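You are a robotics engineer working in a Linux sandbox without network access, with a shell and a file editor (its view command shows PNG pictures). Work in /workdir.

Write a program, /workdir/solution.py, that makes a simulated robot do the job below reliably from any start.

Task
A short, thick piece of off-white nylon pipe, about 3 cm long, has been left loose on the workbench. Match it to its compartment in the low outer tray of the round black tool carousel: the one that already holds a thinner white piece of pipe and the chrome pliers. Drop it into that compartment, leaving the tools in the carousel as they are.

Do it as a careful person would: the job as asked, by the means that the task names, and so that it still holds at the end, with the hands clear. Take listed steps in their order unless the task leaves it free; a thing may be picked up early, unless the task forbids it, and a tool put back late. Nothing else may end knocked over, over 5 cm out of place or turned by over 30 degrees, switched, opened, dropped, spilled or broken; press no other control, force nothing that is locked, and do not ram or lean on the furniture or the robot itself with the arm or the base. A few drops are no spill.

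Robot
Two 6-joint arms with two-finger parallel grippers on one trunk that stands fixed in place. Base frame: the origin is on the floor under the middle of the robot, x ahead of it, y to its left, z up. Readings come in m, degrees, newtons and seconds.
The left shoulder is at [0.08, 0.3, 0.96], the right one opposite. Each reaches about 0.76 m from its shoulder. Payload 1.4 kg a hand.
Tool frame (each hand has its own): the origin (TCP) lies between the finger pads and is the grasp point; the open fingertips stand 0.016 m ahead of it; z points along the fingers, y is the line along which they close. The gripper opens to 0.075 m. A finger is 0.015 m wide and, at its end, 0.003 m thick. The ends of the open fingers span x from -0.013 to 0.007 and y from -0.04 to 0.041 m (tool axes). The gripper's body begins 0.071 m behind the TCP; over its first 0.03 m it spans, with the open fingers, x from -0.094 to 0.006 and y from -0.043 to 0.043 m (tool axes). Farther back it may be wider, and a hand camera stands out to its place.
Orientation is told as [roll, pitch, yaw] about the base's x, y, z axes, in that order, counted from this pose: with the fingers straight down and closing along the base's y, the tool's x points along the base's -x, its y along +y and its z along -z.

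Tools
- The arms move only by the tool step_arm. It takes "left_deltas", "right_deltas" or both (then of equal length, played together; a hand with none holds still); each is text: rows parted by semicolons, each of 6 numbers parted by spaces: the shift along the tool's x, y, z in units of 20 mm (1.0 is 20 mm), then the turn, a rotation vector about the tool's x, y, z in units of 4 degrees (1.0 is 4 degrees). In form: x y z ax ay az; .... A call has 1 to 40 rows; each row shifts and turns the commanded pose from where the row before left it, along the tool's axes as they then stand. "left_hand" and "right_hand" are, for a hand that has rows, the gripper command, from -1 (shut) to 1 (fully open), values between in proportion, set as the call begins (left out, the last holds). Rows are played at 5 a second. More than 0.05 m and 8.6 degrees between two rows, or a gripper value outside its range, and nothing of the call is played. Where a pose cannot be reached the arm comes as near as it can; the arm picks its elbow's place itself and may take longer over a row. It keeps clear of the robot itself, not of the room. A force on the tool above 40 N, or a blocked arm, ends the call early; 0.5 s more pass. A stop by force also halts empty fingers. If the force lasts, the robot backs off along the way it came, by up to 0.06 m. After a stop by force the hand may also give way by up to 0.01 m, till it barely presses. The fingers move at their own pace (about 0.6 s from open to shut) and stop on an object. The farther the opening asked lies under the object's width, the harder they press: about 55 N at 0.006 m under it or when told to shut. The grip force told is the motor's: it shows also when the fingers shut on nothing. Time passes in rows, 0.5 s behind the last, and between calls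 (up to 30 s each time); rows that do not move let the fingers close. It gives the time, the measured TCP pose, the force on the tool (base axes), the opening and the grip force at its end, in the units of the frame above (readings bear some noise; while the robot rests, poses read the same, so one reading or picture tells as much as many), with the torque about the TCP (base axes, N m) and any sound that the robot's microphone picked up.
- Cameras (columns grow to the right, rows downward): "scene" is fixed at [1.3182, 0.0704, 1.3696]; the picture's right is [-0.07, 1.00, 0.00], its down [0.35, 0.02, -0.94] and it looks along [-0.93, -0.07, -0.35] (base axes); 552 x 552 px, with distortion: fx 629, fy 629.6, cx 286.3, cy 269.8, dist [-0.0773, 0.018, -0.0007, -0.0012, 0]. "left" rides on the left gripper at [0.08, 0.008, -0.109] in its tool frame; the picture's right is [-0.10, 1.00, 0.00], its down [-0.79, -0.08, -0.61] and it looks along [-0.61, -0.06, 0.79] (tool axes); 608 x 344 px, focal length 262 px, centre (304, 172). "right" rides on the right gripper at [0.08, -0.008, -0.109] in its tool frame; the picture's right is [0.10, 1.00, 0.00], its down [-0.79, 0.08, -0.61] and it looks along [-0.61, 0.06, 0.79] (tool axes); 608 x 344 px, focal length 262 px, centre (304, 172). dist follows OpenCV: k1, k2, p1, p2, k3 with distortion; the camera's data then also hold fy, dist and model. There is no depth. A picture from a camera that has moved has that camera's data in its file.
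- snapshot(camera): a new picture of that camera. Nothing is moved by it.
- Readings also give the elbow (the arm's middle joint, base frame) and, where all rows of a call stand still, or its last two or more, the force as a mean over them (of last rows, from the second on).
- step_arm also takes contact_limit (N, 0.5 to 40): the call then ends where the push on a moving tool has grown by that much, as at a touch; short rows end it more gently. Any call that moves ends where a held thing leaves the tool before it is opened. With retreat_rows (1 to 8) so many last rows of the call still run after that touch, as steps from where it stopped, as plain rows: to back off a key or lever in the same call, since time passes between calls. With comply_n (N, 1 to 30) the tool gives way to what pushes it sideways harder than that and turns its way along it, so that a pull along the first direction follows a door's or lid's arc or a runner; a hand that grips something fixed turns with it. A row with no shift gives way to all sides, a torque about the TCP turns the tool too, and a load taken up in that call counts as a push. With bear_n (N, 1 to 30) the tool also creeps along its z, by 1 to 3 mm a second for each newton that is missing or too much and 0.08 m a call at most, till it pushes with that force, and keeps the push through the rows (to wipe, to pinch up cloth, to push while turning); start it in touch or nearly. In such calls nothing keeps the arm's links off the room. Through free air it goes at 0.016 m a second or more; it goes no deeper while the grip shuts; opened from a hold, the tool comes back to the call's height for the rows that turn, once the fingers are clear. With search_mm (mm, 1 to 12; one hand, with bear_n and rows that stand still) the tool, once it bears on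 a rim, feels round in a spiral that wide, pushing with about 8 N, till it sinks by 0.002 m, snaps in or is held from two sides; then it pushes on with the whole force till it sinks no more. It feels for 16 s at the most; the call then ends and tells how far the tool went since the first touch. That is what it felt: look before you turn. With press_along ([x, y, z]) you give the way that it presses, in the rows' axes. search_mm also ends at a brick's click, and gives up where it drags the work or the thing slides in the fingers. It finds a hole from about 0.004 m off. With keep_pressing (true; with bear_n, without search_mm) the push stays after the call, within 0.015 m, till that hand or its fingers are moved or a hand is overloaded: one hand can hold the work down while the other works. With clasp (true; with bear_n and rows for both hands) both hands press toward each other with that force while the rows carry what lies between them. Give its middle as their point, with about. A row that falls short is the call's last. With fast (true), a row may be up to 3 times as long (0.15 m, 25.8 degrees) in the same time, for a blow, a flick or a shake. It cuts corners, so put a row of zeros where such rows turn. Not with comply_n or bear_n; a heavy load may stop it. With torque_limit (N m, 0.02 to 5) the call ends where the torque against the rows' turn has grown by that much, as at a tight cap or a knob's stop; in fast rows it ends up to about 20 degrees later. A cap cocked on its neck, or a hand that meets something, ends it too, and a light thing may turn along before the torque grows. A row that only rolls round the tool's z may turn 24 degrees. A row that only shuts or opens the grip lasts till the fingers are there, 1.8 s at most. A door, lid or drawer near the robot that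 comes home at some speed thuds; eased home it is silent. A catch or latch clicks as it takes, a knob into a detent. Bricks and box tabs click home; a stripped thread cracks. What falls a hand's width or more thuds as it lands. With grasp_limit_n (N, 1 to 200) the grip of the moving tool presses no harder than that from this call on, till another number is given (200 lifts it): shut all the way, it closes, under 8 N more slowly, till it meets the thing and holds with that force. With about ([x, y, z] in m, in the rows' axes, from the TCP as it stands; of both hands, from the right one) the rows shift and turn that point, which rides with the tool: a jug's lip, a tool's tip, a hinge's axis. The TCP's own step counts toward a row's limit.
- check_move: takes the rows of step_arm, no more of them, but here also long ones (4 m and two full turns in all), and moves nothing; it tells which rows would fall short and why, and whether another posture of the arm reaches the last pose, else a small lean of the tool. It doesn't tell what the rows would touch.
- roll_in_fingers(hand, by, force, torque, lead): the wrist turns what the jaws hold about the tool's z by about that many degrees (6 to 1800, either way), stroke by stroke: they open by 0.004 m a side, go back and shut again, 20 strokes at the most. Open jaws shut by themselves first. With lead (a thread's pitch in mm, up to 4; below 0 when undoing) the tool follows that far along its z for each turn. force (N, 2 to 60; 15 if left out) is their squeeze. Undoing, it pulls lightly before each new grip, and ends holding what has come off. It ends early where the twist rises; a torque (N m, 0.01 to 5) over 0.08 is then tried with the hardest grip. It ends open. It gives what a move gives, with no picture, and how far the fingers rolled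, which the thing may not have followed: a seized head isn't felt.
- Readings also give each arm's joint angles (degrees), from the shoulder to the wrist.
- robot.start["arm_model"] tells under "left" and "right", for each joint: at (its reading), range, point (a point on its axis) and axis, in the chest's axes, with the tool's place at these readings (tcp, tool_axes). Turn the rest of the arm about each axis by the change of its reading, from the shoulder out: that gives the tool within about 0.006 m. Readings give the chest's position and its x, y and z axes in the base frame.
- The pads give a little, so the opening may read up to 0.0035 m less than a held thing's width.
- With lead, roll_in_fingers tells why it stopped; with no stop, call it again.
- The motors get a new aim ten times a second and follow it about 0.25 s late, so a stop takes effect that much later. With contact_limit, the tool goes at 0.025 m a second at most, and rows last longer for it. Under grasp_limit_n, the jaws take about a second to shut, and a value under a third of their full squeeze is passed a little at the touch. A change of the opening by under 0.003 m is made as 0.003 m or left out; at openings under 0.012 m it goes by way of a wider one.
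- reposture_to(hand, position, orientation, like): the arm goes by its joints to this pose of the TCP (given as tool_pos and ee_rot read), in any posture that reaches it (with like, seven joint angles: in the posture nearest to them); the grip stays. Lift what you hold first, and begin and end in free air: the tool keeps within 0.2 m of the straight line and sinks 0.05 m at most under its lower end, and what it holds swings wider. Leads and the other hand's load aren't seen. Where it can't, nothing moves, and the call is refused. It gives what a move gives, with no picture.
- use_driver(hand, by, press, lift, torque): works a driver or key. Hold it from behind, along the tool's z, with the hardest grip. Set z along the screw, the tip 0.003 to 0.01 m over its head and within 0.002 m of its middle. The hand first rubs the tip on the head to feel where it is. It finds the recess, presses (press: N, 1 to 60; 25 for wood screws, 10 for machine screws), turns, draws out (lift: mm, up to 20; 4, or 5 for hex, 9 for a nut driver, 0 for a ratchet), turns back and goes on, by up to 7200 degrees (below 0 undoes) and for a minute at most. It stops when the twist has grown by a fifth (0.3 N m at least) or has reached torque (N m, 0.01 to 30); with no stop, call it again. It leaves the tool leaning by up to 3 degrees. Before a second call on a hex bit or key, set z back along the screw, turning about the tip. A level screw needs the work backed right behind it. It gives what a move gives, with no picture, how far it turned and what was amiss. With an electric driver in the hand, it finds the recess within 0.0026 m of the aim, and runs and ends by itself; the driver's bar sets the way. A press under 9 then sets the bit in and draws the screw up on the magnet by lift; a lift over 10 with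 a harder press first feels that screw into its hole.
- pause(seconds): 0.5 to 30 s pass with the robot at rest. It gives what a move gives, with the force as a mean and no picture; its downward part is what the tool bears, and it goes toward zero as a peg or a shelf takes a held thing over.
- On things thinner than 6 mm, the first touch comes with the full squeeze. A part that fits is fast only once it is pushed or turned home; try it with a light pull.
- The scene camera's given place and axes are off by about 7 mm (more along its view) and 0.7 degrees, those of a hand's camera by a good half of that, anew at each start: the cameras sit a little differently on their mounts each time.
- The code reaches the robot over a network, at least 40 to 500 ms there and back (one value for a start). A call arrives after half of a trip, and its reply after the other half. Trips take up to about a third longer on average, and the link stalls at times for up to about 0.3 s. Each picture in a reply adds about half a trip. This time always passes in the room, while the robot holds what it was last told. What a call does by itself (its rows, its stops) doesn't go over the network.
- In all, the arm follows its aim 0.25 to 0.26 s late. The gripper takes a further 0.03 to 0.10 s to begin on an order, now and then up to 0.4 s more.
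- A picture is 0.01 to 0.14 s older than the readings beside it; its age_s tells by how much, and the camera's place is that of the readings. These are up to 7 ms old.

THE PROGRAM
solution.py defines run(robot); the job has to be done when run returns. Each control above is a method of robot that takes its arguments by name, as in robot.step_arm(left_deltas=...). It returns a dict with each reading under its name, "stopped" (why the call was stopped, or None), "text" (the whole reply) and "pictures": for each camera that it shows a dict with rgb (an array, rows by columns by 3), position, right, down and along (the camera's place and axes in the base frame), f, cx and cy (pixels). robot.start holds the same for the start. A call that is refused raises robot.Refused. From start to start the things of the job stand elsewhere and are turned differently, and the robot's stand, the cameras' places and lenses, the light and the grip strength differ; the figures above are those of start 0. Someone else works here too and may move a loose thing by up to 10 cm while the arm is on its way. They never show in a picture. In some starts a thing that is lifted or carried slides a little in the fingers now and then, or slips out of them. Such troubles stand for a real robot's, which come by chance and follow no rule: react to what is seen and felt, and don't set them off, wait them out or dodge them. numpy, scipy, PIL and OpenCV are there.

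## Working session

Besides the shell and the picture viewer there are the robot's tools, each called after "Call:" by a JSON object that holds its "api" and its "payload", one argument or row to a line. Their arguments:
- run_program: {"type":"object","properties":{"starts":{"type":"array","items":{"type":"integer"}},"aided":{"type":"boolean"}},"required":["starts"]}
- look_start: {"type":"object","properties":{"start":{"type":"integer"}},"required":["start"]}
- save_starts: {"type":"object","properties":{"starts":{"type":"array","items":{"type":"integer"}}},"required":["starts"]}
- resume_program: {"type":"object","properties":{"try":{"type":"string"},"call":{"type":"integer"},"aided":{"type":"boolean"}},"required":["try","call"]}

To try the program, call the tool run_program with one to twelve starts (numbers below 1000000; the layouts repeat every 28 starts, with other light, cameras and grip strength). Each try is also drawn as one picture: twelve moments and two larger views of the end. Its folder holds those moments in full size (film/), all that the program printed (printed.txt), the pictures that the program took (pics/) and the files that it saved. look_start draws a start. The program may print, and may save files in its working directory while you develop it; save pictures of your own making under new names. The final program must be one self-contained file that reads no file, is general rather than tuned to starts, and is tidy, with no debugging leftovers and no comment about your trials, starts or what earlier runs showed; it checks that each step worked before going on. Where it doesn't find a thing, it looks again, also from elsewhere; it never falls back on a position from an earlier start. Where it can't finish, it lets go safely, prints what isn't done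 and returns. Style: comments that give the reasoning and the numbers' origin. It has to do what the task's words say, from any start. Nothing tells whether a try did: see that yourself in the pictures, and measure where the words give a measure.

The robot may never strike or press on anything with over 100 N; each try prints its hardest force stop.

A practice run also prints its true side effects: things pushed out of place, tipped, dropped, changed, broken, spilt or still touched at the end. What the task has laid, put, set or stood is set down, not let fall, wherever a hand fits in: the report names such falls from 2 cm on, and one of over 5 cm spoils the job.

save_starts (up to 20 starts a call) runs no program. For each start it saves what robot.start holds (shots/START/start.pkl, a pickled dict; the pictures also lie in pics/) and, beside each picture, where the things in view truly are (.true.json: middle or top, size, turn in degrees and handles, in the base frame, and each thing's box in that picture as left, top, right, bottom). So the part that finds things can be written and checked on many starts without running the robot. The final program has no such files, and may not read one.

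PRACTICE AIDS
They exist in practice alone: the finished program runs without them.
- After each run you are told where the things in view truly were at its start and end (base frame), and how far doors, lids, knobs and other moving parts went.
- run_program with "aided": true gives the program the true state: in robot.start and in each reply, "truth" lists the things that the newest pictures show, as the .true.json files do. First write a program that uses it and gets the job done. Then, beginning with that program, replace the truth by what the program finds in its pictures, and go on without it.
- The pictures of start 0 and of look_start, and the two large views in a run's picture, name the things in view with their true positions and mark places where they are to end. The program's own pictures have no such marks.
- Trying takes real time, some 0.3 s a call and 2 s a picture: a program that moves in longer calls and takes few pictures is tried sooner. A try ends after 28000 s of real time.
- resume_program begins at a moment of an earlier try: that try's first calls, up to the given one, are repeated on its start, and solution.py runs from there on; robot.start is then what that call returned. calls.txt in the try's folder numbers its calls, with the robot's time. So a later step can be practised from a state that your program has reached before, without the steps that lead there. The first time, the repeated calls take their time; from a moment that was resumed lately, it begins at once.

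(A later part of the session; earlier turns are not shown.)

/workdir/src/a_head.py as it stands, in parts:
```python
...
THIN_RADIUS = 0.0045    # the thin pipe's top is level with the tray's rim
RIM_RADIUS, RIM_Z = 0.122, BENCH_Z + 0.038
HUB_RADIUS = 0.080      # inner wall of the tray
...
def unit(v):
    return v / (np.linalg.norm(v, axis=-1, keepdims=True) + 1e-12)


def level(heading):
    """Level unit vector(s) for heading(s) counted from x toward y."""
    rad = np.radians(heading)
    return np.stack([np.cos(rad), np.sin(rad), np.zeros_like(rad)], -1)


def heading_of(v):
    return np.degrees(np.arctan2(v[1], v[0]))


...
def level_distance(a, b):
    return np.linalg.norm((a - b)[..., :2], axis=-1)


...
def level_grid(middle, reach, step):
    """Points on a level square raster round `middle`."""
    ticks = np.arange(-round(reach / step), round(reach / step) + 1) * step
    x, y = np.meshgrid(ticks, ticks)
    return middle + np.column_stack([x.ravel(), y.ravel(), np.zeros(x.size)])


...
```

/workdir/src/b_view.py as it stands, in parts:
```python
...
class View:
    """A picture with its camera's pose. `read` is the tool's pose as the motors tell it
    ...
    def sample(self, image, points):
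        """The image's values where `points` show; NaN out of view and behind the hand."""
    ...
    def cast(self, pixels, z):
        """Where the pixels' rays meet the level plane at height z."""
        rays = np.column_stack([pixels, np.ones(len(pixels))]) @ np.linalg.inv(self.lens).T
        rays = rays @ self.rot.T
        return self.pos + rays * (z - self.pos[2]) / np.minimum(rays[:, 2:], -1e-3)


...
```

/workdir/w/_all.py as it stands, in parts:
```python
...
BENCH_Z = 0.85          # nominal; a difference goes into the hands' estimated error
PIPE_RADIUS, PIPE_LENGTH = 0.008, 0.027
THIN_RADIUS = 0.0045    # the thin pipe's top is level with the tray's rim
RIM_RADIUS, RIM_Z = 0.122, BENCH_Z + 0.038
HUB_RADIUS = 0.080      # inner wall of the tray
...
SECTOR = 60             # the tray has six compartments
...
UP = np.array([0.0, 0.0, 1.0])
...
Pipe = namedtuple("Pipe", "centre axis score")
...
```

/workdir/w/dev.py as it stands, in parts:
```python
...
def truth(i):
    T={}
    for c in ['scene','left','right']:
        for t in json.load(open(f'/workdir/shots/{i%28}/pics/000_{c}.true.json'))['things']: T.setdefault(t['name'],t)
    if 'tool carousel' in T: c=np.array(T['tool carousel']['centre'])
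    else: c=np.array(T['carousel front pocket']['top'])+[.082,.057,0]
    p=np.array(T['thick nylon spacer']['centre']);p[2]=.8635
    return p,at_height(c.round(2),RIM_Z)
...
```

View /workdir/w/z.png

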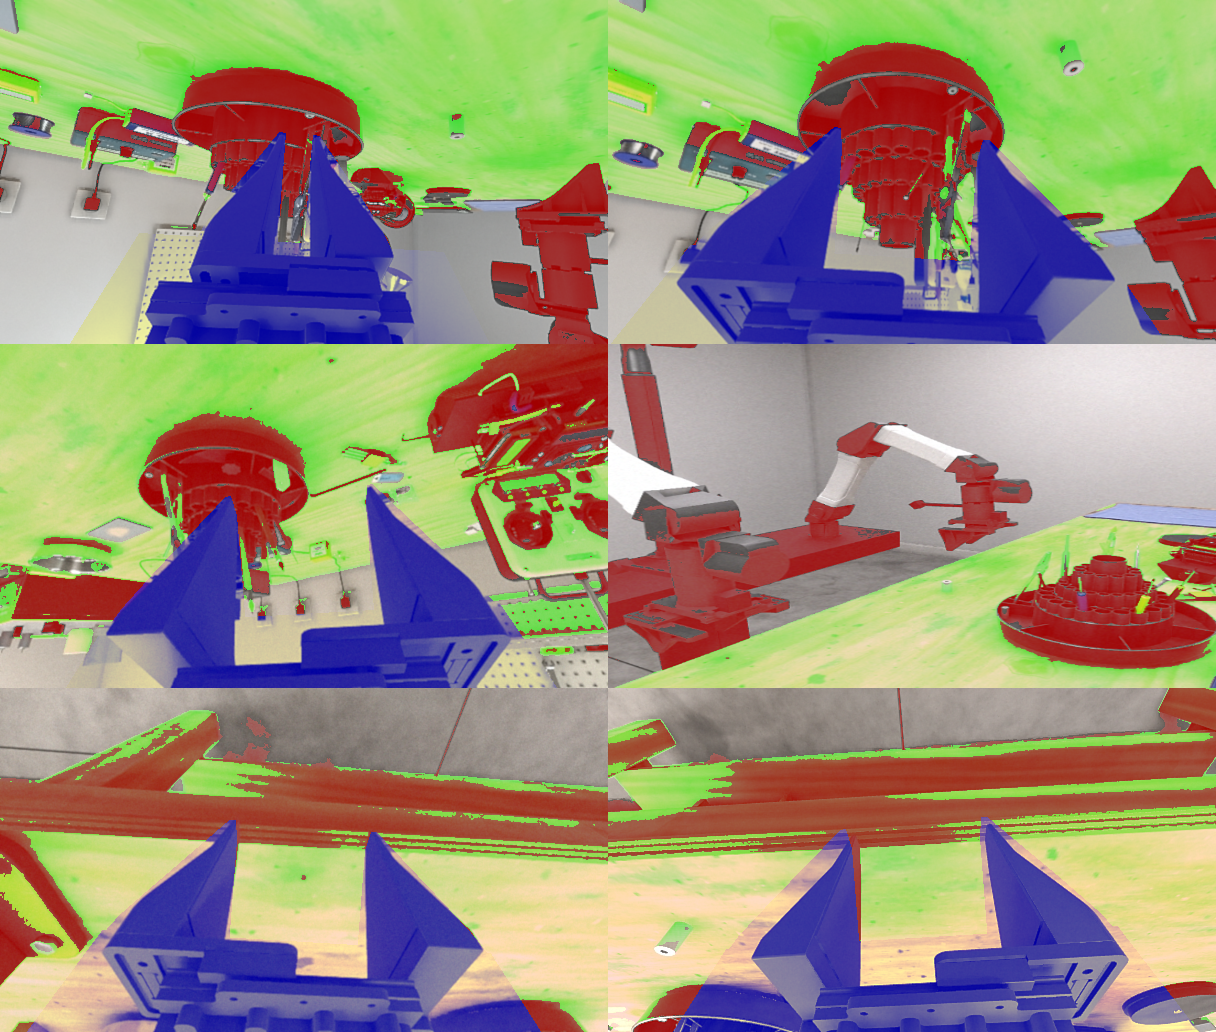

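```bash
cd /workdir; cat > src/c_find.py <<'EOF'
# ---------------------------------------------------------------- finding the pipe

def shown_mean(values, axis=-1, least=1):
    """Mean of the values that are not NaN; fewer than `least` are filled up with zeros."""
    return np.nansum(values, axis) / np.maximum(np.isfinite(values).sum(axis), least)


def pipe_cues(view, centres, axes):
    """Three cues, each from -1 to 1, that the pipe is at each of these poses: its outline,
    its whiteness where it faces up, and its dark bore."""
    sight = view.pos - centres
    pixel = np.linalg.norm(sight, axis=1)[:, None, None] / view.focal
    sight = unit(sight)
    facing = np.sum(axes * sight, 1, keepdims=True)
    axes, facing = axes * np.where(facing < 0, -1, 1), np.abs(facing)
    across = unit(np.cross(axes, sight))
    front, endways = np.cross(across, axes), unit(axes - facing * sight)
    centres, axes, across, front, endways, facing = (
        v[:, None] for v in (centres, axes, across, front, endways, facing))
    end = axes * PIPE_LENGTH / 2

    arc = np.radians([30, 60, 90, 120, 150])[:, None]
    along = np.linspace(-0.8, 0.8, 5)[:, None]
    outline, outward = [], []
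    for sign in (1, -1):
        outline += [sign * PIPE_RADIUS * across + along * end,
                    sign * (end + PIPE_RADIUS * (np.cos(arc) * across - np.sin(arc) * front))]
        outward += [np.repeat(sign * across, len(along), 1),
                    sign * unit(facing * np.cos(arc) * across + np.sin(arc) * endways)]
    outline = centres + np.concatenate(outline, 1)
    step = np.concatenate(outward, 1) * np.maximum(1.3 * pixel, 0.0012)
    cooler, dimmer = (view.sample(image, outline + step) - view.sample(image, outline - step)
                      for image in (view.warmth, view.light))
    # Nylon is some 0.15 less warm than wood, and far lighter than the black carousel.
    on_black = view.sample(view.dark, outline + 2 * step) > 0.5
    edge = np.tanh(cooler / 0.12)
    edge = np.where(on_black, np.fmax(edge, np.tanh(-dimmer / 0.6)), edge)
    edge = shown_mean(edge, least=0.7 * edge.shape[1])

    ring = np.radians(np.arange(0, 360, 60))[:, None]
    face = centres + end + 0.68 * PIPE_RADIUS * (np.cos(ring) * across + np.sin(ring) * front)
    back = centres + 0.9 * PIPE_RADIUS * unit(UP + 0.5 * front) + np.cos(ring) * 0.7 * end
    upper = np.where(np.abs(axes[..., 2:]) > 0.7, face, back)
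    whiteness = view.light - view.warmth
    white = (shown_mean(view.sample(whiteness, upper), least=3)
             - shown_mean(view.sample(whiteness, outline + 2 * step)))
    bore = shown_mean(view.sample(view.light, face) - view.sample(view.light, centres + end))
    return edge, np.tanh(white / 0.4), np.tanh(bore / 0.25)


def best_pipe(view, centres, axes):
    """The best of all pairings of these centres and axes."""
    centres, axes = np.repeat(centres, len(axes), 0), np.tile(axes, (len(centres), 1))
    edge, white, bore = pipe_cues(view, centres, axes)
    scores = 0.7 * edge + 0.15 * white + 0.15 * bore
    best = scores.argmax()
    return Pipe(centres[best], axes[best], scores[best])


def is_standing(pipe):
    return abs(pipe.axis[2]) > 0.7


def fit_pipe(view, pixel, ground):
    """The pipe, standing or lying at height `ground`, whose upper side shows at `pixel`."""
    top = view.cast([pixel], ground + PIPE_LENGTH)[0]
    standing = Pipe(top - UP * PIPE_LENGTH / 2, UP, 0)
    lying = Pipe(view.cast([pixel], ground + 1.7 * PIPE_RADIUS)[0] - 0.7 * PIPE_RADIUS * UP,
                 level(0.0), 0)
    for reach, step, turns in ((0.018, 0.003, 15.0 * np.arange(12)),
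                               (0.004, 0.001, 4.0 * np.arange(-3, 4))):
        standing = best_pipe(view, level_grid(standing.centre, 1.5 * reach, step / 2), [UP])
        lying = best_pipe(view, level_grid(lying.centre, reach, step),
                          level(heading_of(lying.axis) + turns))
    return max(standing, lying, key=lambda pipe: pipe.score)


def find_pipes(view, allowed, ground=BENCH_Z, count=8):
    """Fits at the whitest small spots of the picture, best first. `allowed` tells of an
    array of places which ones to consider."""
    whiteness = cv2.GaussianBlur(0.5 * view.light - view.warmth, (0, 0), 1.5)
    spots = cv2.morphologyEx(whiteness, cv2.MORPH_TOPHAT, np.ones((41, 41)))
    spots *= view.unhidden * (1 - view.dark)
    rows, cols = np.nonzero((spots == cv2.dilate(spots, np.ones((11, 11)))) & (spots > 0.15))
    pixels = np.column_stack([cols, rows])[np.argsort(-spots[rows, cols])]
    pixels = pixels[allowed(view.cast(pixels, ground + 0.8 * PIPE_LENGTH))]
    pipes = [fit_pipe(view, pixel, ground) for pixel in pixels[:count]]
    return sorted((pipe for pipe in pipes if allowed(pipe.centre[None])[0]),
                  key=lambda pipe: -pipe.score)


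# ---------------------------------------------------------------- finding the compartment

def find_carousel(views):
    """Rough middle of the tray at the rim's height, or None: a disc that is black from
    every side, with a black tower on it, in a ring through which wood is seen."""
    cell = 0.005
    places = level_grid(np.array([0.65, 0.0, RIM_Z]), 0.5, cell)
    side = round(len(places) ** 0.5)

    def solid(points):
        wood, dark = (np.nan_to_num([v.sample(getattr(v, kind), points) for v in views]).max(0)
                      for kind in ("wood", "dark"))
        return np.where(wood > 0.5, -1, dark).reshape(side, side).astype(np.float32)

    def mean_within(image, inner, outer):
        radius = np.hypot(*np.mgrid[-32:33, -32:33]) * cell
        ring = ((radius >= inner) & (radius < outer)).astype(np.float32)
        return cv2.filter2D(image, -1, ring / ring.sum(), borderType=cv2.BORDER_CONSTANT)

    at_rim = solid(places)
    score = (mean_within(at_rim, HUB_RADIUS, RIM_RADIUS)
             - mean_within(at_rim, RIM_RADIUS + 0.005, RIM_RADIUS + 0.035)
             + mean_within(solid(places + 0.06 * UP), 0, 0.05)).ravel()
    return places[score.argmax()] if score.max() > 1.4 else None   # 3 is the most there is


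def ridge(view, points, aside):
    """How much lighter the points are than both their neighbours at +-`aside`, up to 1.
    The upper edges of the tray's walls catch the light and show as such thin lines."""
    middle, one, other = (view.sample(view.light, points + k * aside) for k in (0, 1, -1))
    return np.tanh((middle - np.maximum(one, other)).clip(0) / 0.3)


def fit_rim(view, rough, reach):
    """The tray's middle by the near half of its rim, or None if that doesn't show."""
    outward = level(heading_of(view.pos - rough) + np.linspace(-75, 75, 61))
    sight = rough + RIM_RADIUS * outward - view.pos
    aside = (unit(np.cross(sight, np.cross(UP, outward)))
             * np.linalg.norm(sight, axis=1, keepdims=True) * 2.5 / view.focal)
    middle = rough
    for span, step in ((reach, 0.001), (0.001, 0.00025)):
        middles = level_grid(middle, span, step)
        score = shown_mean(ridge(view, middles[:, None] + RIM_RADIUS * outward, aside), least=30)
        middle = middles[score.argmax()]
    view.rim_score = score.max()
    return middle if score.max() > 0.3 else None


Compartment = namedtuple("Compartment", "first thin pliers")   # bearings from the tray's middle


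def find_compartment(views, middles):
    """The sector that holds both the thin pipe and the pliers, or None. `middles` is the
    tray's middle as fitted in each view."""
    def seen(cue):
        return np.array([cue(view, middle) for view, middle in zip(views, middles)])

    bearings = np.arange(0, 360, 0.5)
    outward, sideways = level(bearings)[:, None], level(bearings + 90)[:, None]

    spokes = outward * np.linspace(HUB_RADIUS + 0.005, RIM_RADIUS - 0.005, 12)[:, None]
    walls = shown_mean(seen(lambda v, m: ridge(v, m + spokes, 0.003 * sideways)), (0, 2))
    walls = (walls ** 2).reshape(360 // SECTOR, -1).sum(0)
    phase = bearings[walls.argmax()]

    # The thin pipe's top is a light disc that is darker all round, at one place in all views.
    places = (outward * np.arange(HUB_RADIUS + 0.004, RIM_RADIUS - 0.004, 0.001)[:, None])
    around = level(np.arange(0.0, 360, 45))

    def disc(view, middle):
        inner, outer = (view.sample(view.light, middle + places[:, :, None] + radius * around)
                        for radius in (0.6 * THIN_RADIUS, 1.5 * THIN_RADIUS))
        return np.sort(inner - outer)[..., :4].mean(-1) + 0 * (inner - outer).sum(-1)

    thin = shown_mean(seen(disc), 0, least=2).max(1)

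    # The pliers stand on their handles and lean on the tower: a long streak that is
    # lighter than the black beside it. Its outer handle meets the rim's level near the
    # rim, and 7 cm higher it is about 2 cm farther in.
    rise = np.linspace(0.005, 0.07, 14)[:, None]
    pliers = np.zeros(len(bearings))
    for foot, slant in product((0.1, 0.104, 0.108, 0.112), (0.2, 0.3, 0.4)):
        handle = outward * (foot - slant * rise) + UP * rise
        streak = seen(lambda v, m: ridge(v, m + handle, 0.009 * sideways))
        pliers = np.maximum(pliers, shown_mean(streak, (0, 2), least=len(rise)))

    sectors = ((bearings - phase) % 360) // SECTOR
    found = []
    for sector in range(360 // SECTOR):
        a, b = (np.where(sectors == sector, cue, -9).argmax() for cue in (thin, pliers))
        found.append((thin[a], pliers[b], Compartment(phase + SECTOR * sector, *bearings[[a, b]])))
    return found, walls


EOF
cat > w/t.py <<'EOF'
exec(open('w/dev.py').read())
for s in (6,26,13,4):
    B=pickle.load(open(f'w/B{s}.pkl','rb'));p,c=truth(s)
    g=lambda *I:[v for v in B.views if v.i in I]
    r=find_carousel(g(0,1,2,14,15));print(s,'carousel',r-c)
    ms={}
    for v in g(2,3,4,5,6,7,16,20):
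        m=fit_rim(v,r,0.04);ms[v.i]=m;print('  rim',v.i,None if m is None else ((m-c)*1000)[:2].round(1),round(float(v.rim_score),2),end='')
    print()
    f,w=find_compartment(g(3,7),[ms[3],ms[7]])
    print([(round(float(a),2),round(float(b),2),*map(float,k)) for a,b,k in f],w.max(),np.roll(w,-w.argmax())[8:-8].max())
    al=lambda P:(level_distance(P,c)>0.128)&(P[:,0]>.25)&(P[:,0]<.78)&(abs(P[:,1])<.4)
    t=time.time()
    for v in B.views:
        F=find_pipes(v,al)
        good=[k for k in F if level_distance(k.centre,p)<.02];bad=[k for k in F if level_distance(k.centre,p)>=.02]
        vis=np.isfinite(v.sample(v.light,p[None]))[0]
        if good or vis or (bad and bad[0].score>.45): print('  ',v.i,v.camera,vis,*([((good[0].centre-p)*1000).round(1),round(good[0].score,2)] if good else ['-']),'| false',*([bad[0].centre,round(bad[0].score,2)] if bad and bad[0].score>.45 else []))
    print(time.time()-t)
EOF
python3 w/t.py
```

```text
6 carousel [0. 0. 0.]
  rim 2 [0.5 3.8] 0.8  rim 3 [0.3 4. ] 0.73  rim 4 [1.5 4.3] 0.77  rim 5 [2.3 4.8] 0.83  rim 6 [1.3 2.3] 0.96  rim 7 [0.8 2.8] 0.71  rim 16 [0.3 1.3] 0.62  rim 20 [0.8 0.3] 0.57
[(0.14, 0.85, 9.0, 48.5, 54.5), (0.22, 0.39, 69.0, 94.0, 75.0), (0.24, 0.96, 129.0, 146.0, 183.0), (0.81, 0.41, 189.0, 198.0, 189.0), (0.36, 0.28, 249.0, 298.5, 252.5), (0.22, 0.35, 309.0, 327.5, 356.5)] 0.6360887251510045 0.5547052373585984
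   0 scene True [-0.3  1.2  0. ] 0.93 | false [0.712 0.308 0.858] 0.85
   0 right False - | false [ 0.333 -0.396  0.864] 0.49
   0 left True [-0.8  1.9  0. ] 0.97 | false [0.341 0.394 0.858] 0.49
   1 right True [-0.7  1.4  0. ] 0.98 | false [0.732 0.315 0.858] 0.6
   2 right True [-1.1  1.5  0. ] 0.95 | false [0.307 0.067 0.864] 0.58
   3 right True [-0.6  2.2  0. ] 0.93 | false [0.676 0.038 0.858] 0.72
   4 right True [-0.7  2.1  0. ] 0.92 | false [0.718 0.086 0.858] 0.77
   5 right True [-0.6  2.3  0. ] 0.83 | false [0.742 0.163 0.858] 0.85
   6 right True - | false [0.752 0.053 0.858] 0.73
   7 right True [-0.2  2.2  0. ] 0.94 | false [0.752 0.054 0.858] 0.59
   8 right True [-0.4  1.7  0. ] 0.96 | false
   9 right True [-0.7  1.7  0. ] 0.94 | false [0.769 0.329 0.858] 0.77
   10 right True [-0.7  1.9  0. ] 0.94 | false [0.773 0.322 0.858] 0.57
   11 right True [-0.7  1.9  0. ] 0.91 | false [0.344 0.029 0.858] 0.61
   12 right False - | false [ 0.708 -0.354  0.858] 0.66
   13 right True [-0.9  1.6  0. ] 0.97 | false [ 0.679 -0.352  0.864] 0.61
   14 left True [-0.7  1.5  0. ] 0.96 | false [ 0.714 -0.303  0.858] 0.74
   15 left True [-1.   1.5  0. ] 0.91 | false [ 0.673 -0.356  0.858] 0.76
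   16 left True [-0.8  1.5  0. ] 0.96 | false [ 0.693 -0.233  0.858] 0.75
   17 left True [-0.8  1.5  0. ] 0.94 | false [ 0.671 -0.351  0.858] 0.74
   18 left True [-0.8  1.8  0. ] 0.96 | false [ 0.71  -0.337  0.858] 0.77
   19 left True [-0.5  1.   0. ] 0.88 | false [0.758 0.277 0.858] 0.66
   20 left True [-0.3  1.5  0. ] 0.95 | false [ 0.718 -0.352  0.858] 0.66
   21 left True [-0.7  1.5  0. ] 0.95 | false [ 0.342 -0.002  0.858] 0.5
5.991161823272705
26 carousel [0.005 0.    0.   ]
  rim 2 [6.5 2. ] 0.75  rim 3 [5.8 1.8] 0.63  rim 4 [6.8 1.5] 0.7  rim 5 [9.8 4. ] 0.67  rim 6 [7.  1.5] 0.8  rim 7 [5.8 1.3] 0.71  rim 16 [6.8 0.5] 0.65  rim 20 [6.2 0.5] 0.6
[(0.19, 0.42, 59.5, 63.0, 68.0), (0.31, 0.33, 119.5, 139.0, 179.0), (0.91, 0.62, 179.5, 197.5, 184.0), (0.4, 0.34, 239.5, 299.0, 293.5), (0.43, 0.46, 299.5, 299.5, 317.5), (0.19, 0.57, 359.5, 57.0, 23.0)] 0.7679881210343676 0.7023902922957721
   0 scene True - | false [ 0.761 -0.013  0.858] 0.58
   0 right True [ 4.4  1.2 -5.5] 0.42 | false [0.616 0.062 0.858] 0.64
   0 left False - | false [0.59  0.052 0.858] 0.46
   1 right True [4.7 2.4 0. ] 0.9 | false [0.754 0.269 0.858] 0.78
   2 right True [5.3 2.5 0. ] 0.9 | false [0.306 0.06  0.858] 0.54
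   3 right True [4.5 2.4 0. ] 0.9 | false [0.766 0.149 0.858] 0.66
   4 right True [4.7 2.7 0. ] 0.9 | false [0.652 0.087 0.858] 0.77
   5 right True [4.4 3.6 0. ] 0.78 | false [0.651 0.055 0.858] 0.77
   6 right True [4.5 3.3 0. ] 0.84 | false [0.776 0.047 0.858] 0.68
   7 right True [4.9 1.5 0. ] 0.91 | false [0.766 0.347 0.858] 0.81
   8 right False - | false [0.74  0.342 0.858] 0.91
   9 right False [6.  1.9 0. ] 0.82 | false [0.766 0.207 0.858] 0.58
   10 right True [4.9 2.  0. ] 0.8 | false [0.723 0.029 0.858] 0.74
   11 right True [4.8 1.5 0. ] 0.91 | false [0.722 0.18  0.858] 0.46
   12 right True [5.  1.9 0. ] 0.9 | false [0.685 0.032 0.858] 0.57
   13 right True [4.8 1.9 0. ] 0.92 | false [ 0.778 -0.19   0.858] 0.64
   14 left False - | false [0.713 0.269 0.858] 0.69
   15 left True - | false [ 0.672 -0.351  0.858] 0.76
   16 left True - | false [0.738 0.289 0.858] 0.86
   17 left True - | false [0.78  0.119 0.858] 0.89
   18 left False - | false [0.78  0.126 0.858] 0.92
   19 left True - | false [0.712 0.281 0.858] 0.71
   20 left True [5.2 1.4 0. ] 0.95 | false [ 0.67  -0.355  0.858] 0.67
   21 left True [4.8 1.4 0. ] 0.89 | false [0.772 0.117 0.858] 0.81
5.939870357513428
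13 carousel [0. 0. 0.]
  rim 2 [3.2 2.8] 0.73  rim 3 [2.8 2.8] 0.7  rim 4 [3.5 3.3] 0.83  rim 5 [5.2 6.5] 0.82  rim 6 [3.5 3. ] 0.75  rim 7 [3.2 2.3] 0.71  rim 16 [3.  0.5] 0.6  rim 20 [ 3.  -0.3] 0.6
[(0.3, 0.37, 59.5, 84.0, 78.5), (0.18, 0.43, 119.5, 141.0, 179.0), (1.02, 0.96, 179.5, 198.0, 182.5), (0.39, 0.34, 239.5, 299.0, 245.5), (0.31, 0.35, 299.5, 299.5, 359.0), (0.16, 0.61, 359.5, 48.0, 34.0)] 0.8643406106623551 0.8000659641028657
   0 scene True - | false [0.697 0.347 0.858] 0.83
   0 right False - | false [0.683 0.105 0.858] 0.71
   0 left True [2.2 0.5 0. ] 0.95 | false
   1 right False - | false [0.763 0.211 0.858] 0.79
   2 right True [1.5 0.7 0. ] 0.96 | false [0.747 0.309 0.858] 0.7
   3 right True [2.3 1.1 0. ] 0.97 | false [0.626 0.102 0.858] 0.84
   4 right True [1.9 0.6 0. ] 0.88 | false [0.654 0.164 0.858] 0.76
   5 right True - | false [0.723 0.167 0.858] 0.63
   6 right True - | false [0.591 0.073 0.864] 0.58
   7 right True - | false [0.769 0.035 0.858] 0.71
   8 right True - | false [ 0.763 -0.129  0.864] 0.75
   9 right True [1.7 1.4 0. ] 0.92 | false [0.768 0.306 0.858] 0.72
   10 right False - | false [0.741 0.085 0.858] 0.73
   11 right True [2.9 7.5 0. ] 0.3 | false [0.709 0.221 0.858] 0.63
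   12 right True [1.7 1.  0. ] 0.97 | false [ 0.664 -0.308  0.858] 0.67
   13 right False - | false [0.777 0.324 0.858] 0.72
   14 left True [2.4 0.3 0. ] 0.92 | false [ 0.68  -0.219  0.858] 0.73
   15 left True - | false [0.749 0.322 0.858] 0.84
   16 left False - | false [0.736 0.35  0.858] 0.91
   17 left False - | false [0.758 0.35  0.858] 0.86
   18 left False - | false [ 0.664 -0.288  0.858] 0.85
   19 left False [1.9 0.7 0. ] 0.76 | false [0.759 0.269 0.858] 0.62
   20 left False - | false [ 0.774 -0.189  0.864] 0.71
   21 left False - | false [0.768 0.15  0.858] 0.72
5.882245063781738
4 carousel [0. 0. 0.]
  rim 2 [5.5 1. ] 0.74  rim 3 [5.5 0.5] 0.94  rim 4 [5.5 1. ] 0.81  rim 5 [9.5 6.5] 0.83  rim 6 [7.2 0.8] 0.88  rim 7 [4.8 0.2] 0.65  rim 16 [ 4.  -1.8] 0.62  rim 20 [ 4.8 -1.8] 0.77
[(0.14, 0.45, 59.0, 70.0, 64.0), (0.13, 0.34, 119.0, 142.0, 178.5), (0.21, 0.81, 179.0, 189.5, 182.5), (0.2, 0.27, 239.0, 239.0, 262.0), (0.18, 0.45, 299.0, 332.5, 356.0), (0.11, 0.65, 359.0, 24.5, 29.5)] 0.4729535025185513 0.26352639848804466
   0 scene True - | false [0.765 0.287 0.858] 0.69
   0 right False - | false [ 0.375 -0.357  0.858] 0.54
   0 left True [ 3.1 -0.   0. ] 0.93 | false [ 0.734 -0.156  0.858] 0.63
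   1 right True [ 3.1 -0.6  0. ] 0.96 | false [0.773 0.152 0.858] 0.82
   2 right True - | false [0.376 0.147 0.858] 0.74
   3 right True [ 3.  -0.9  0. ] 0.89 | false [0.745 0.157 0.858] 0.69
   4 right True [ 3.  -1.1  0. ] 0.85 | false [0.413 0.359 0.858] 0.58
   5 right True - | false [ 0.718 -0.262  0.858] 0.68
   6 right True [ 3.1 -1.1  0. ] 0.89 | false [0.402 0.122 0.858] 0.6
   7 right True [ 3.3 -0.4  0. ] 0.9 | false [0.381 0.157 0.858] 0.62
   8 right True [ 3.5 -0.3  0. ] 0.93 | false [0.41  0.303 0.858] 0.62
   9 right True [ 3.7 -0.2  0. ] 0.92 | false [0.386 0.211 0.858] 0.74
   10 right True [ 3.4 -0.6  0. ] 0.89 | false [0.379 0.121 0.858] 0.73
   11 right True - | false [0.363 0.053 0.858] 0.68
   12 right False - | false [0.364 0.175 0.858] 0.67
   13 right True [ 3.1 -1.   0. ] 0.94 | false [0.775 0.149 0.858] 0.7
   14 left True - | false [0.372 0.053 0.858] 0.66
   15 left True - | false [ 0.375 -0.004  0.858] 0.71
   16 left True [ 3.7 -0.7  0. ] 0.94 | false [ 0.725 -0.343  0.858] 0.69
   17 left True [ 3.3 -0.3  0. ] 0.91 | false [ 0.403 -0.027  0.858] 0.53
   18 left True [ 2.8 -0.1  0. ] 0.94 | false [ 0.754 -0.249  0.858] 0.71
   19 left True [ 4.3 -0.9  0. ] 0.88 | false [0.391 0.028 0.864] 0.52
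   20 left True [ 3.5 -0.6  0. ] 0.96 | false [ 0.766 -0.258  0.858] 0.66
   21 left True [ 3.7 -0.6  0. ] 0.97 | false [ 0.364 -0.041  0.864] 0.62
5.578812122344971
```

```bash
cd /workdir; python3 - <<'EOF'
import re
p='src/c_find.py';s=open(p).read()
a=s.index('def pipe_cues');b=s.index('# ---------------------------------------------------------------- finding the compartment')
s=s[:a]+'''def pipe_cues(view, centres, axes, by_carousel):
    """Three cues, each from -1 to 1, that the pipe is at each of these poses: its outline,
    its whiteness where it faces up, and its dark bore."""
    sight = view.pos - centres
    pixel = np.linalg.norm(sight, axis=1)[:, None, None] / view.focal
    sight = unit(sight)
    facing = np.sum(axes * sight, 1, keepdims=True)
    axes, facing = axes * np.where(facing < 0, -1, 1), np.abs(facing)
    across = unit(np.cross(axes, sight))
    front, endways = np.cross(across, axes), unit(axes - facing * sight)
    centres, axes, across, front, endways, facing = (
        v[:, None] for v in (centres, axes, across, front, endways, facing))
    end = axes * PIPE_LENGTH / 2

    # Five points on each of the outline's four parts: two straight sides, two round ends.
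    arc = np.radians([30, 60, 90, 120, 150])[:, None]
    along = np.linspace(-0.8, 0.8, 5)[:, None]
    outline, outward = [], []
    for sign in (1, -1):
        outline += [sign * PIPE_RADIUS * across + along * end,
                    sign * (end + PIPE_RADIUS * (np.cos(arc) * across - np.sin(arc) * front))]
        outward += [np.repeat(sign * across, len(along), 1),
                    sign * unit(facing * np.cos(arc) * across + np.sin(arc) * endways)]
    outline = centres + np.concatenate(outline, 1)
    step = np.concatenate(outward, 1) * np.maximum(1.3 * pixel, 0.0012)
    inside, outside, beyond = outline - step, outline + step, outline + 2.5 * step

    # Nylon is 0.1 to 0.4 less warm than wood, and lighter than the black carousel.
    cooler = view.sample(view.warmth, outside) - view.sample(view.warmth, inside)
    edge = np.tanh(cooler / 0.1) * view.sample(view.wood, beyond)
    if by_carousel:
        lighter = view.sample(view.light, inside) - view.sample(view.light, outside)
        contrast = np.tanh(np.maximum(lighter / 0.4, cooler / 0.1))
        edge = np.maximum(edge, contrast * view.sample(view.dark, beyond))
    parts = edge.reshape(-1, 4, 5)
    weakest = np.where(np.isfinite(parts).sum(2) > 1, shown_mean(parts), 1).min(1)
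    edge = shown_mean(edge, least=0.6 * edge.shape[1])
    edge = 0.6 * edge + 0.4 * np.minimum(weakest, edge)   # a mere streak has no ends

    ring = np.radians(np.arange(0, 360, 60))[:, None]
    face = centres + end + 0.68 * PIPE_RADIUS * (np.cos(ring) * across + np.sin(ring) * front)
    back = centres + 0.9 * PIPE_RADIUS * unit(UP + front) + np.cos(ring) * 0.7 * end
    upper = np.where(np.abs(axes[..., 2:]) > 0.7, face, back)
    whiteness = view.light - view.warmth
    white = (shown_mean(view.sample(whiteness, upper), least=3)
             - shown_mean(view.sample(whiteness, beyond)))
    bore = shown_mean(view.sample(view.light, face) - view.sample(view.light, centres + end))
    return edge, np.tanh(white / 0.4), np.tanh(bore / 0.25)


def best_pipe(view, centres, axes, by_carousel):
    """The best of all pairings of these centres and axes."""
    centres, axes = np.repeat(centres, len(axes), 0), np.tile(axes, (len(centres), 1))
    edge, white, bore = pipe_cues(view, centres, axes, by_carousel)
    scores = 0.65 * edge + 0.2 * white + 0.15 * bore
    best = scores.argmax()
    return Pipe(centres[best], axes[best], scores[best])


def is_standing(pipe):
    return abs(pipe.axis[2]) > 0.7


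def fit_pipe(view, pixel, by_carousel):
    """The pipe, standing or lying on the bench, whose upper side shows at `pixel`."""
    standing = Pipe(view.cast([pixel], BENCH_Z + PIPE_LENGTH)[0] - UP * PIPE_LENGTH / 2, UP, 0)
    lying = Pipe(view.cast([pixel], BENCH_Z + 1.7 * PIPE_RADIUS)[0] - 0.7 * PIPE_RADIUS * UP,
                 level(0.0), 0)
    for reach, step, turns in ((0.018, 0.003, 15.0 * np.arange(12)),
                               (0.004, 0.001, 4.0 * np.arange(-3, 4))):
        standing = best_pipe(view, level_grid(standing.centre, 1.5 * reach, step / 2), [UP],
                             by_carousel)
        lying = best_pipe(view, level_grid(lying.centre, reach, step),
                          level(heading_of(lying.axis) + turns), by_carousel)
    return max(standing, lying, key=lambda pipe: pipe.score)


def find_pipes(view, middle):
    """What looks like the pipe on the bench round the carousel at `middle`, best first.
    The model is fitted at the whitest small spots that have wood beside them."""
    whiteness = cv2.GaussianBlur(0.5 * view.light - view.warmth, (0, 0), 1.5)
    spots = cv2.morphologyEx(whiteness, cv2.MORPH_TOPHAT, np.ones((41, 41)))
    spots *= view.unhidden * (1 - view.dark)
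    rows, cols = np.nonzero((spots == cv2.dilate(spots, np.ones((11, 11)))) & (spots > 0.15))
    pixels = np.column_stack([cols, rows])
    places = view.cast(pixels, BENCH_Z + 0.8 * PIPE_LENGTH)

    sight = view.pos - places
    line = places[:, None] + unit(sight)[:, None] * np.linspace(0, 0.5, 50)[:, None]
    radius, z = level_distance(line, middle), line[..., 2]
    behind_carousel = ((radius < RIM_RADIUS) & (z < RIM_Z + 0.005)
                       | (radius < HUB_RADIUS) & (z < RIM_Z + 0.06)).any(1)
    sharp = np.linalg.norm(sight, axis=1) / view.focal < PIPE_RADIUS / 3.5   # 7 px across
    beside = unit(np.cross(sight, UP))[:, None] * np.array([-0.035, -0.025, 0.025, 0.035])[:, None]
    around = places[:, None] + np.concatenate([beside, beside / 2 - 0.04 * UP], 1)
    rank = spots[rows, cols].clip(0, 0.6) * (0.2 + shown_mean(view.sample(view.wood, around)))
    rank *= sharp & ~behind_carousel
    pipes = [fit_pipe(view, pixels[k], level_distance(places[k], middle) < 2 * RIM_RADIUS)
             for k in np.argsort(-rank)[:25] if rank[k] > 0.1]
    return sorted((pipe for pipe in pipes if level_distance(pipe.centre, middle) > RIM_RADIUS),
                  key=lambda pipe: -pipe.score)


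'''+s[b:]
open(p,'w').write(s)
p='src/a_head.py';s=open(p).read()
s=s.replace("0.122, BENCH_Z + 0.038","0.1215, BENCH_Z + 0.0388");open(p,'w').write(s)
EOF
cat > w/t.py <<'EOF'
exec(open('w/dev.py').read())
tiles=[]
def tile(v,k,tag):
    u=v.lens@v.rot.T@(k.centre-v.pos);sz=int(.07*v.focal/u[2])
    im=cv2.resize(cv2.getRectSubPix(v.rgb,(sz,sz),(u[0]/u[2],u[1]/u[2])),(100,100))[:,:,::-1].copy()
    cv2.putText(im,tag,(1,10),0,.4,(255,0,0));tiles.append(im)
G=[]
def test(v,p,c,name,tol=.02):
    F=find_pipes(v,c)
    good=[k for k in F if level_distance(k.centre,p)<tol];bad=[k for k in F if level_distance(k.centre,p)>=tol]
    vis=np.isfinite(v.sample(v.light,p[None]))[0]
    if good: G.append(good[0].score)
    if vis and not(good and good[0].score>.7 and is_standing(good[0])): tile(v,Pipe(p,UP,0),name+' T%.2f'%(good[0].score if good else 0))
    if bad and bad[0].score>.6: tile(v,bad[0],name+' F%.2f'%bad[0].score)
t=time.time()
for s in (6,26,13,4):
    B=pickle.load(open(f'w/B{s}.pkl','rb'));p,c=truth(s)
    for v in B.views: test(v,p,c,f'{s}.{v.i}')
for s in range(28):
    S=pickle.load(open(f'shots/{s}/start.pkl','rb'));test(View('scene',S['pictures']['scene']),*truth(s),f's{s}',.06)
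print(time.time()-t,len(G),np.percentile(G,[5,25,50,75]))
tiles+=[tiles[0]*0]*(-len(tiles)%14)
cv2.imwrite('w/z.png',np.vstack([np.hstack(tiles[i:i+14]) for i in range(0,len(tiles),14)]))
EOF
python3 w/t.py
```

```text
100.97474074363708 108 [0.553 0.869 0.918 0.955]
```

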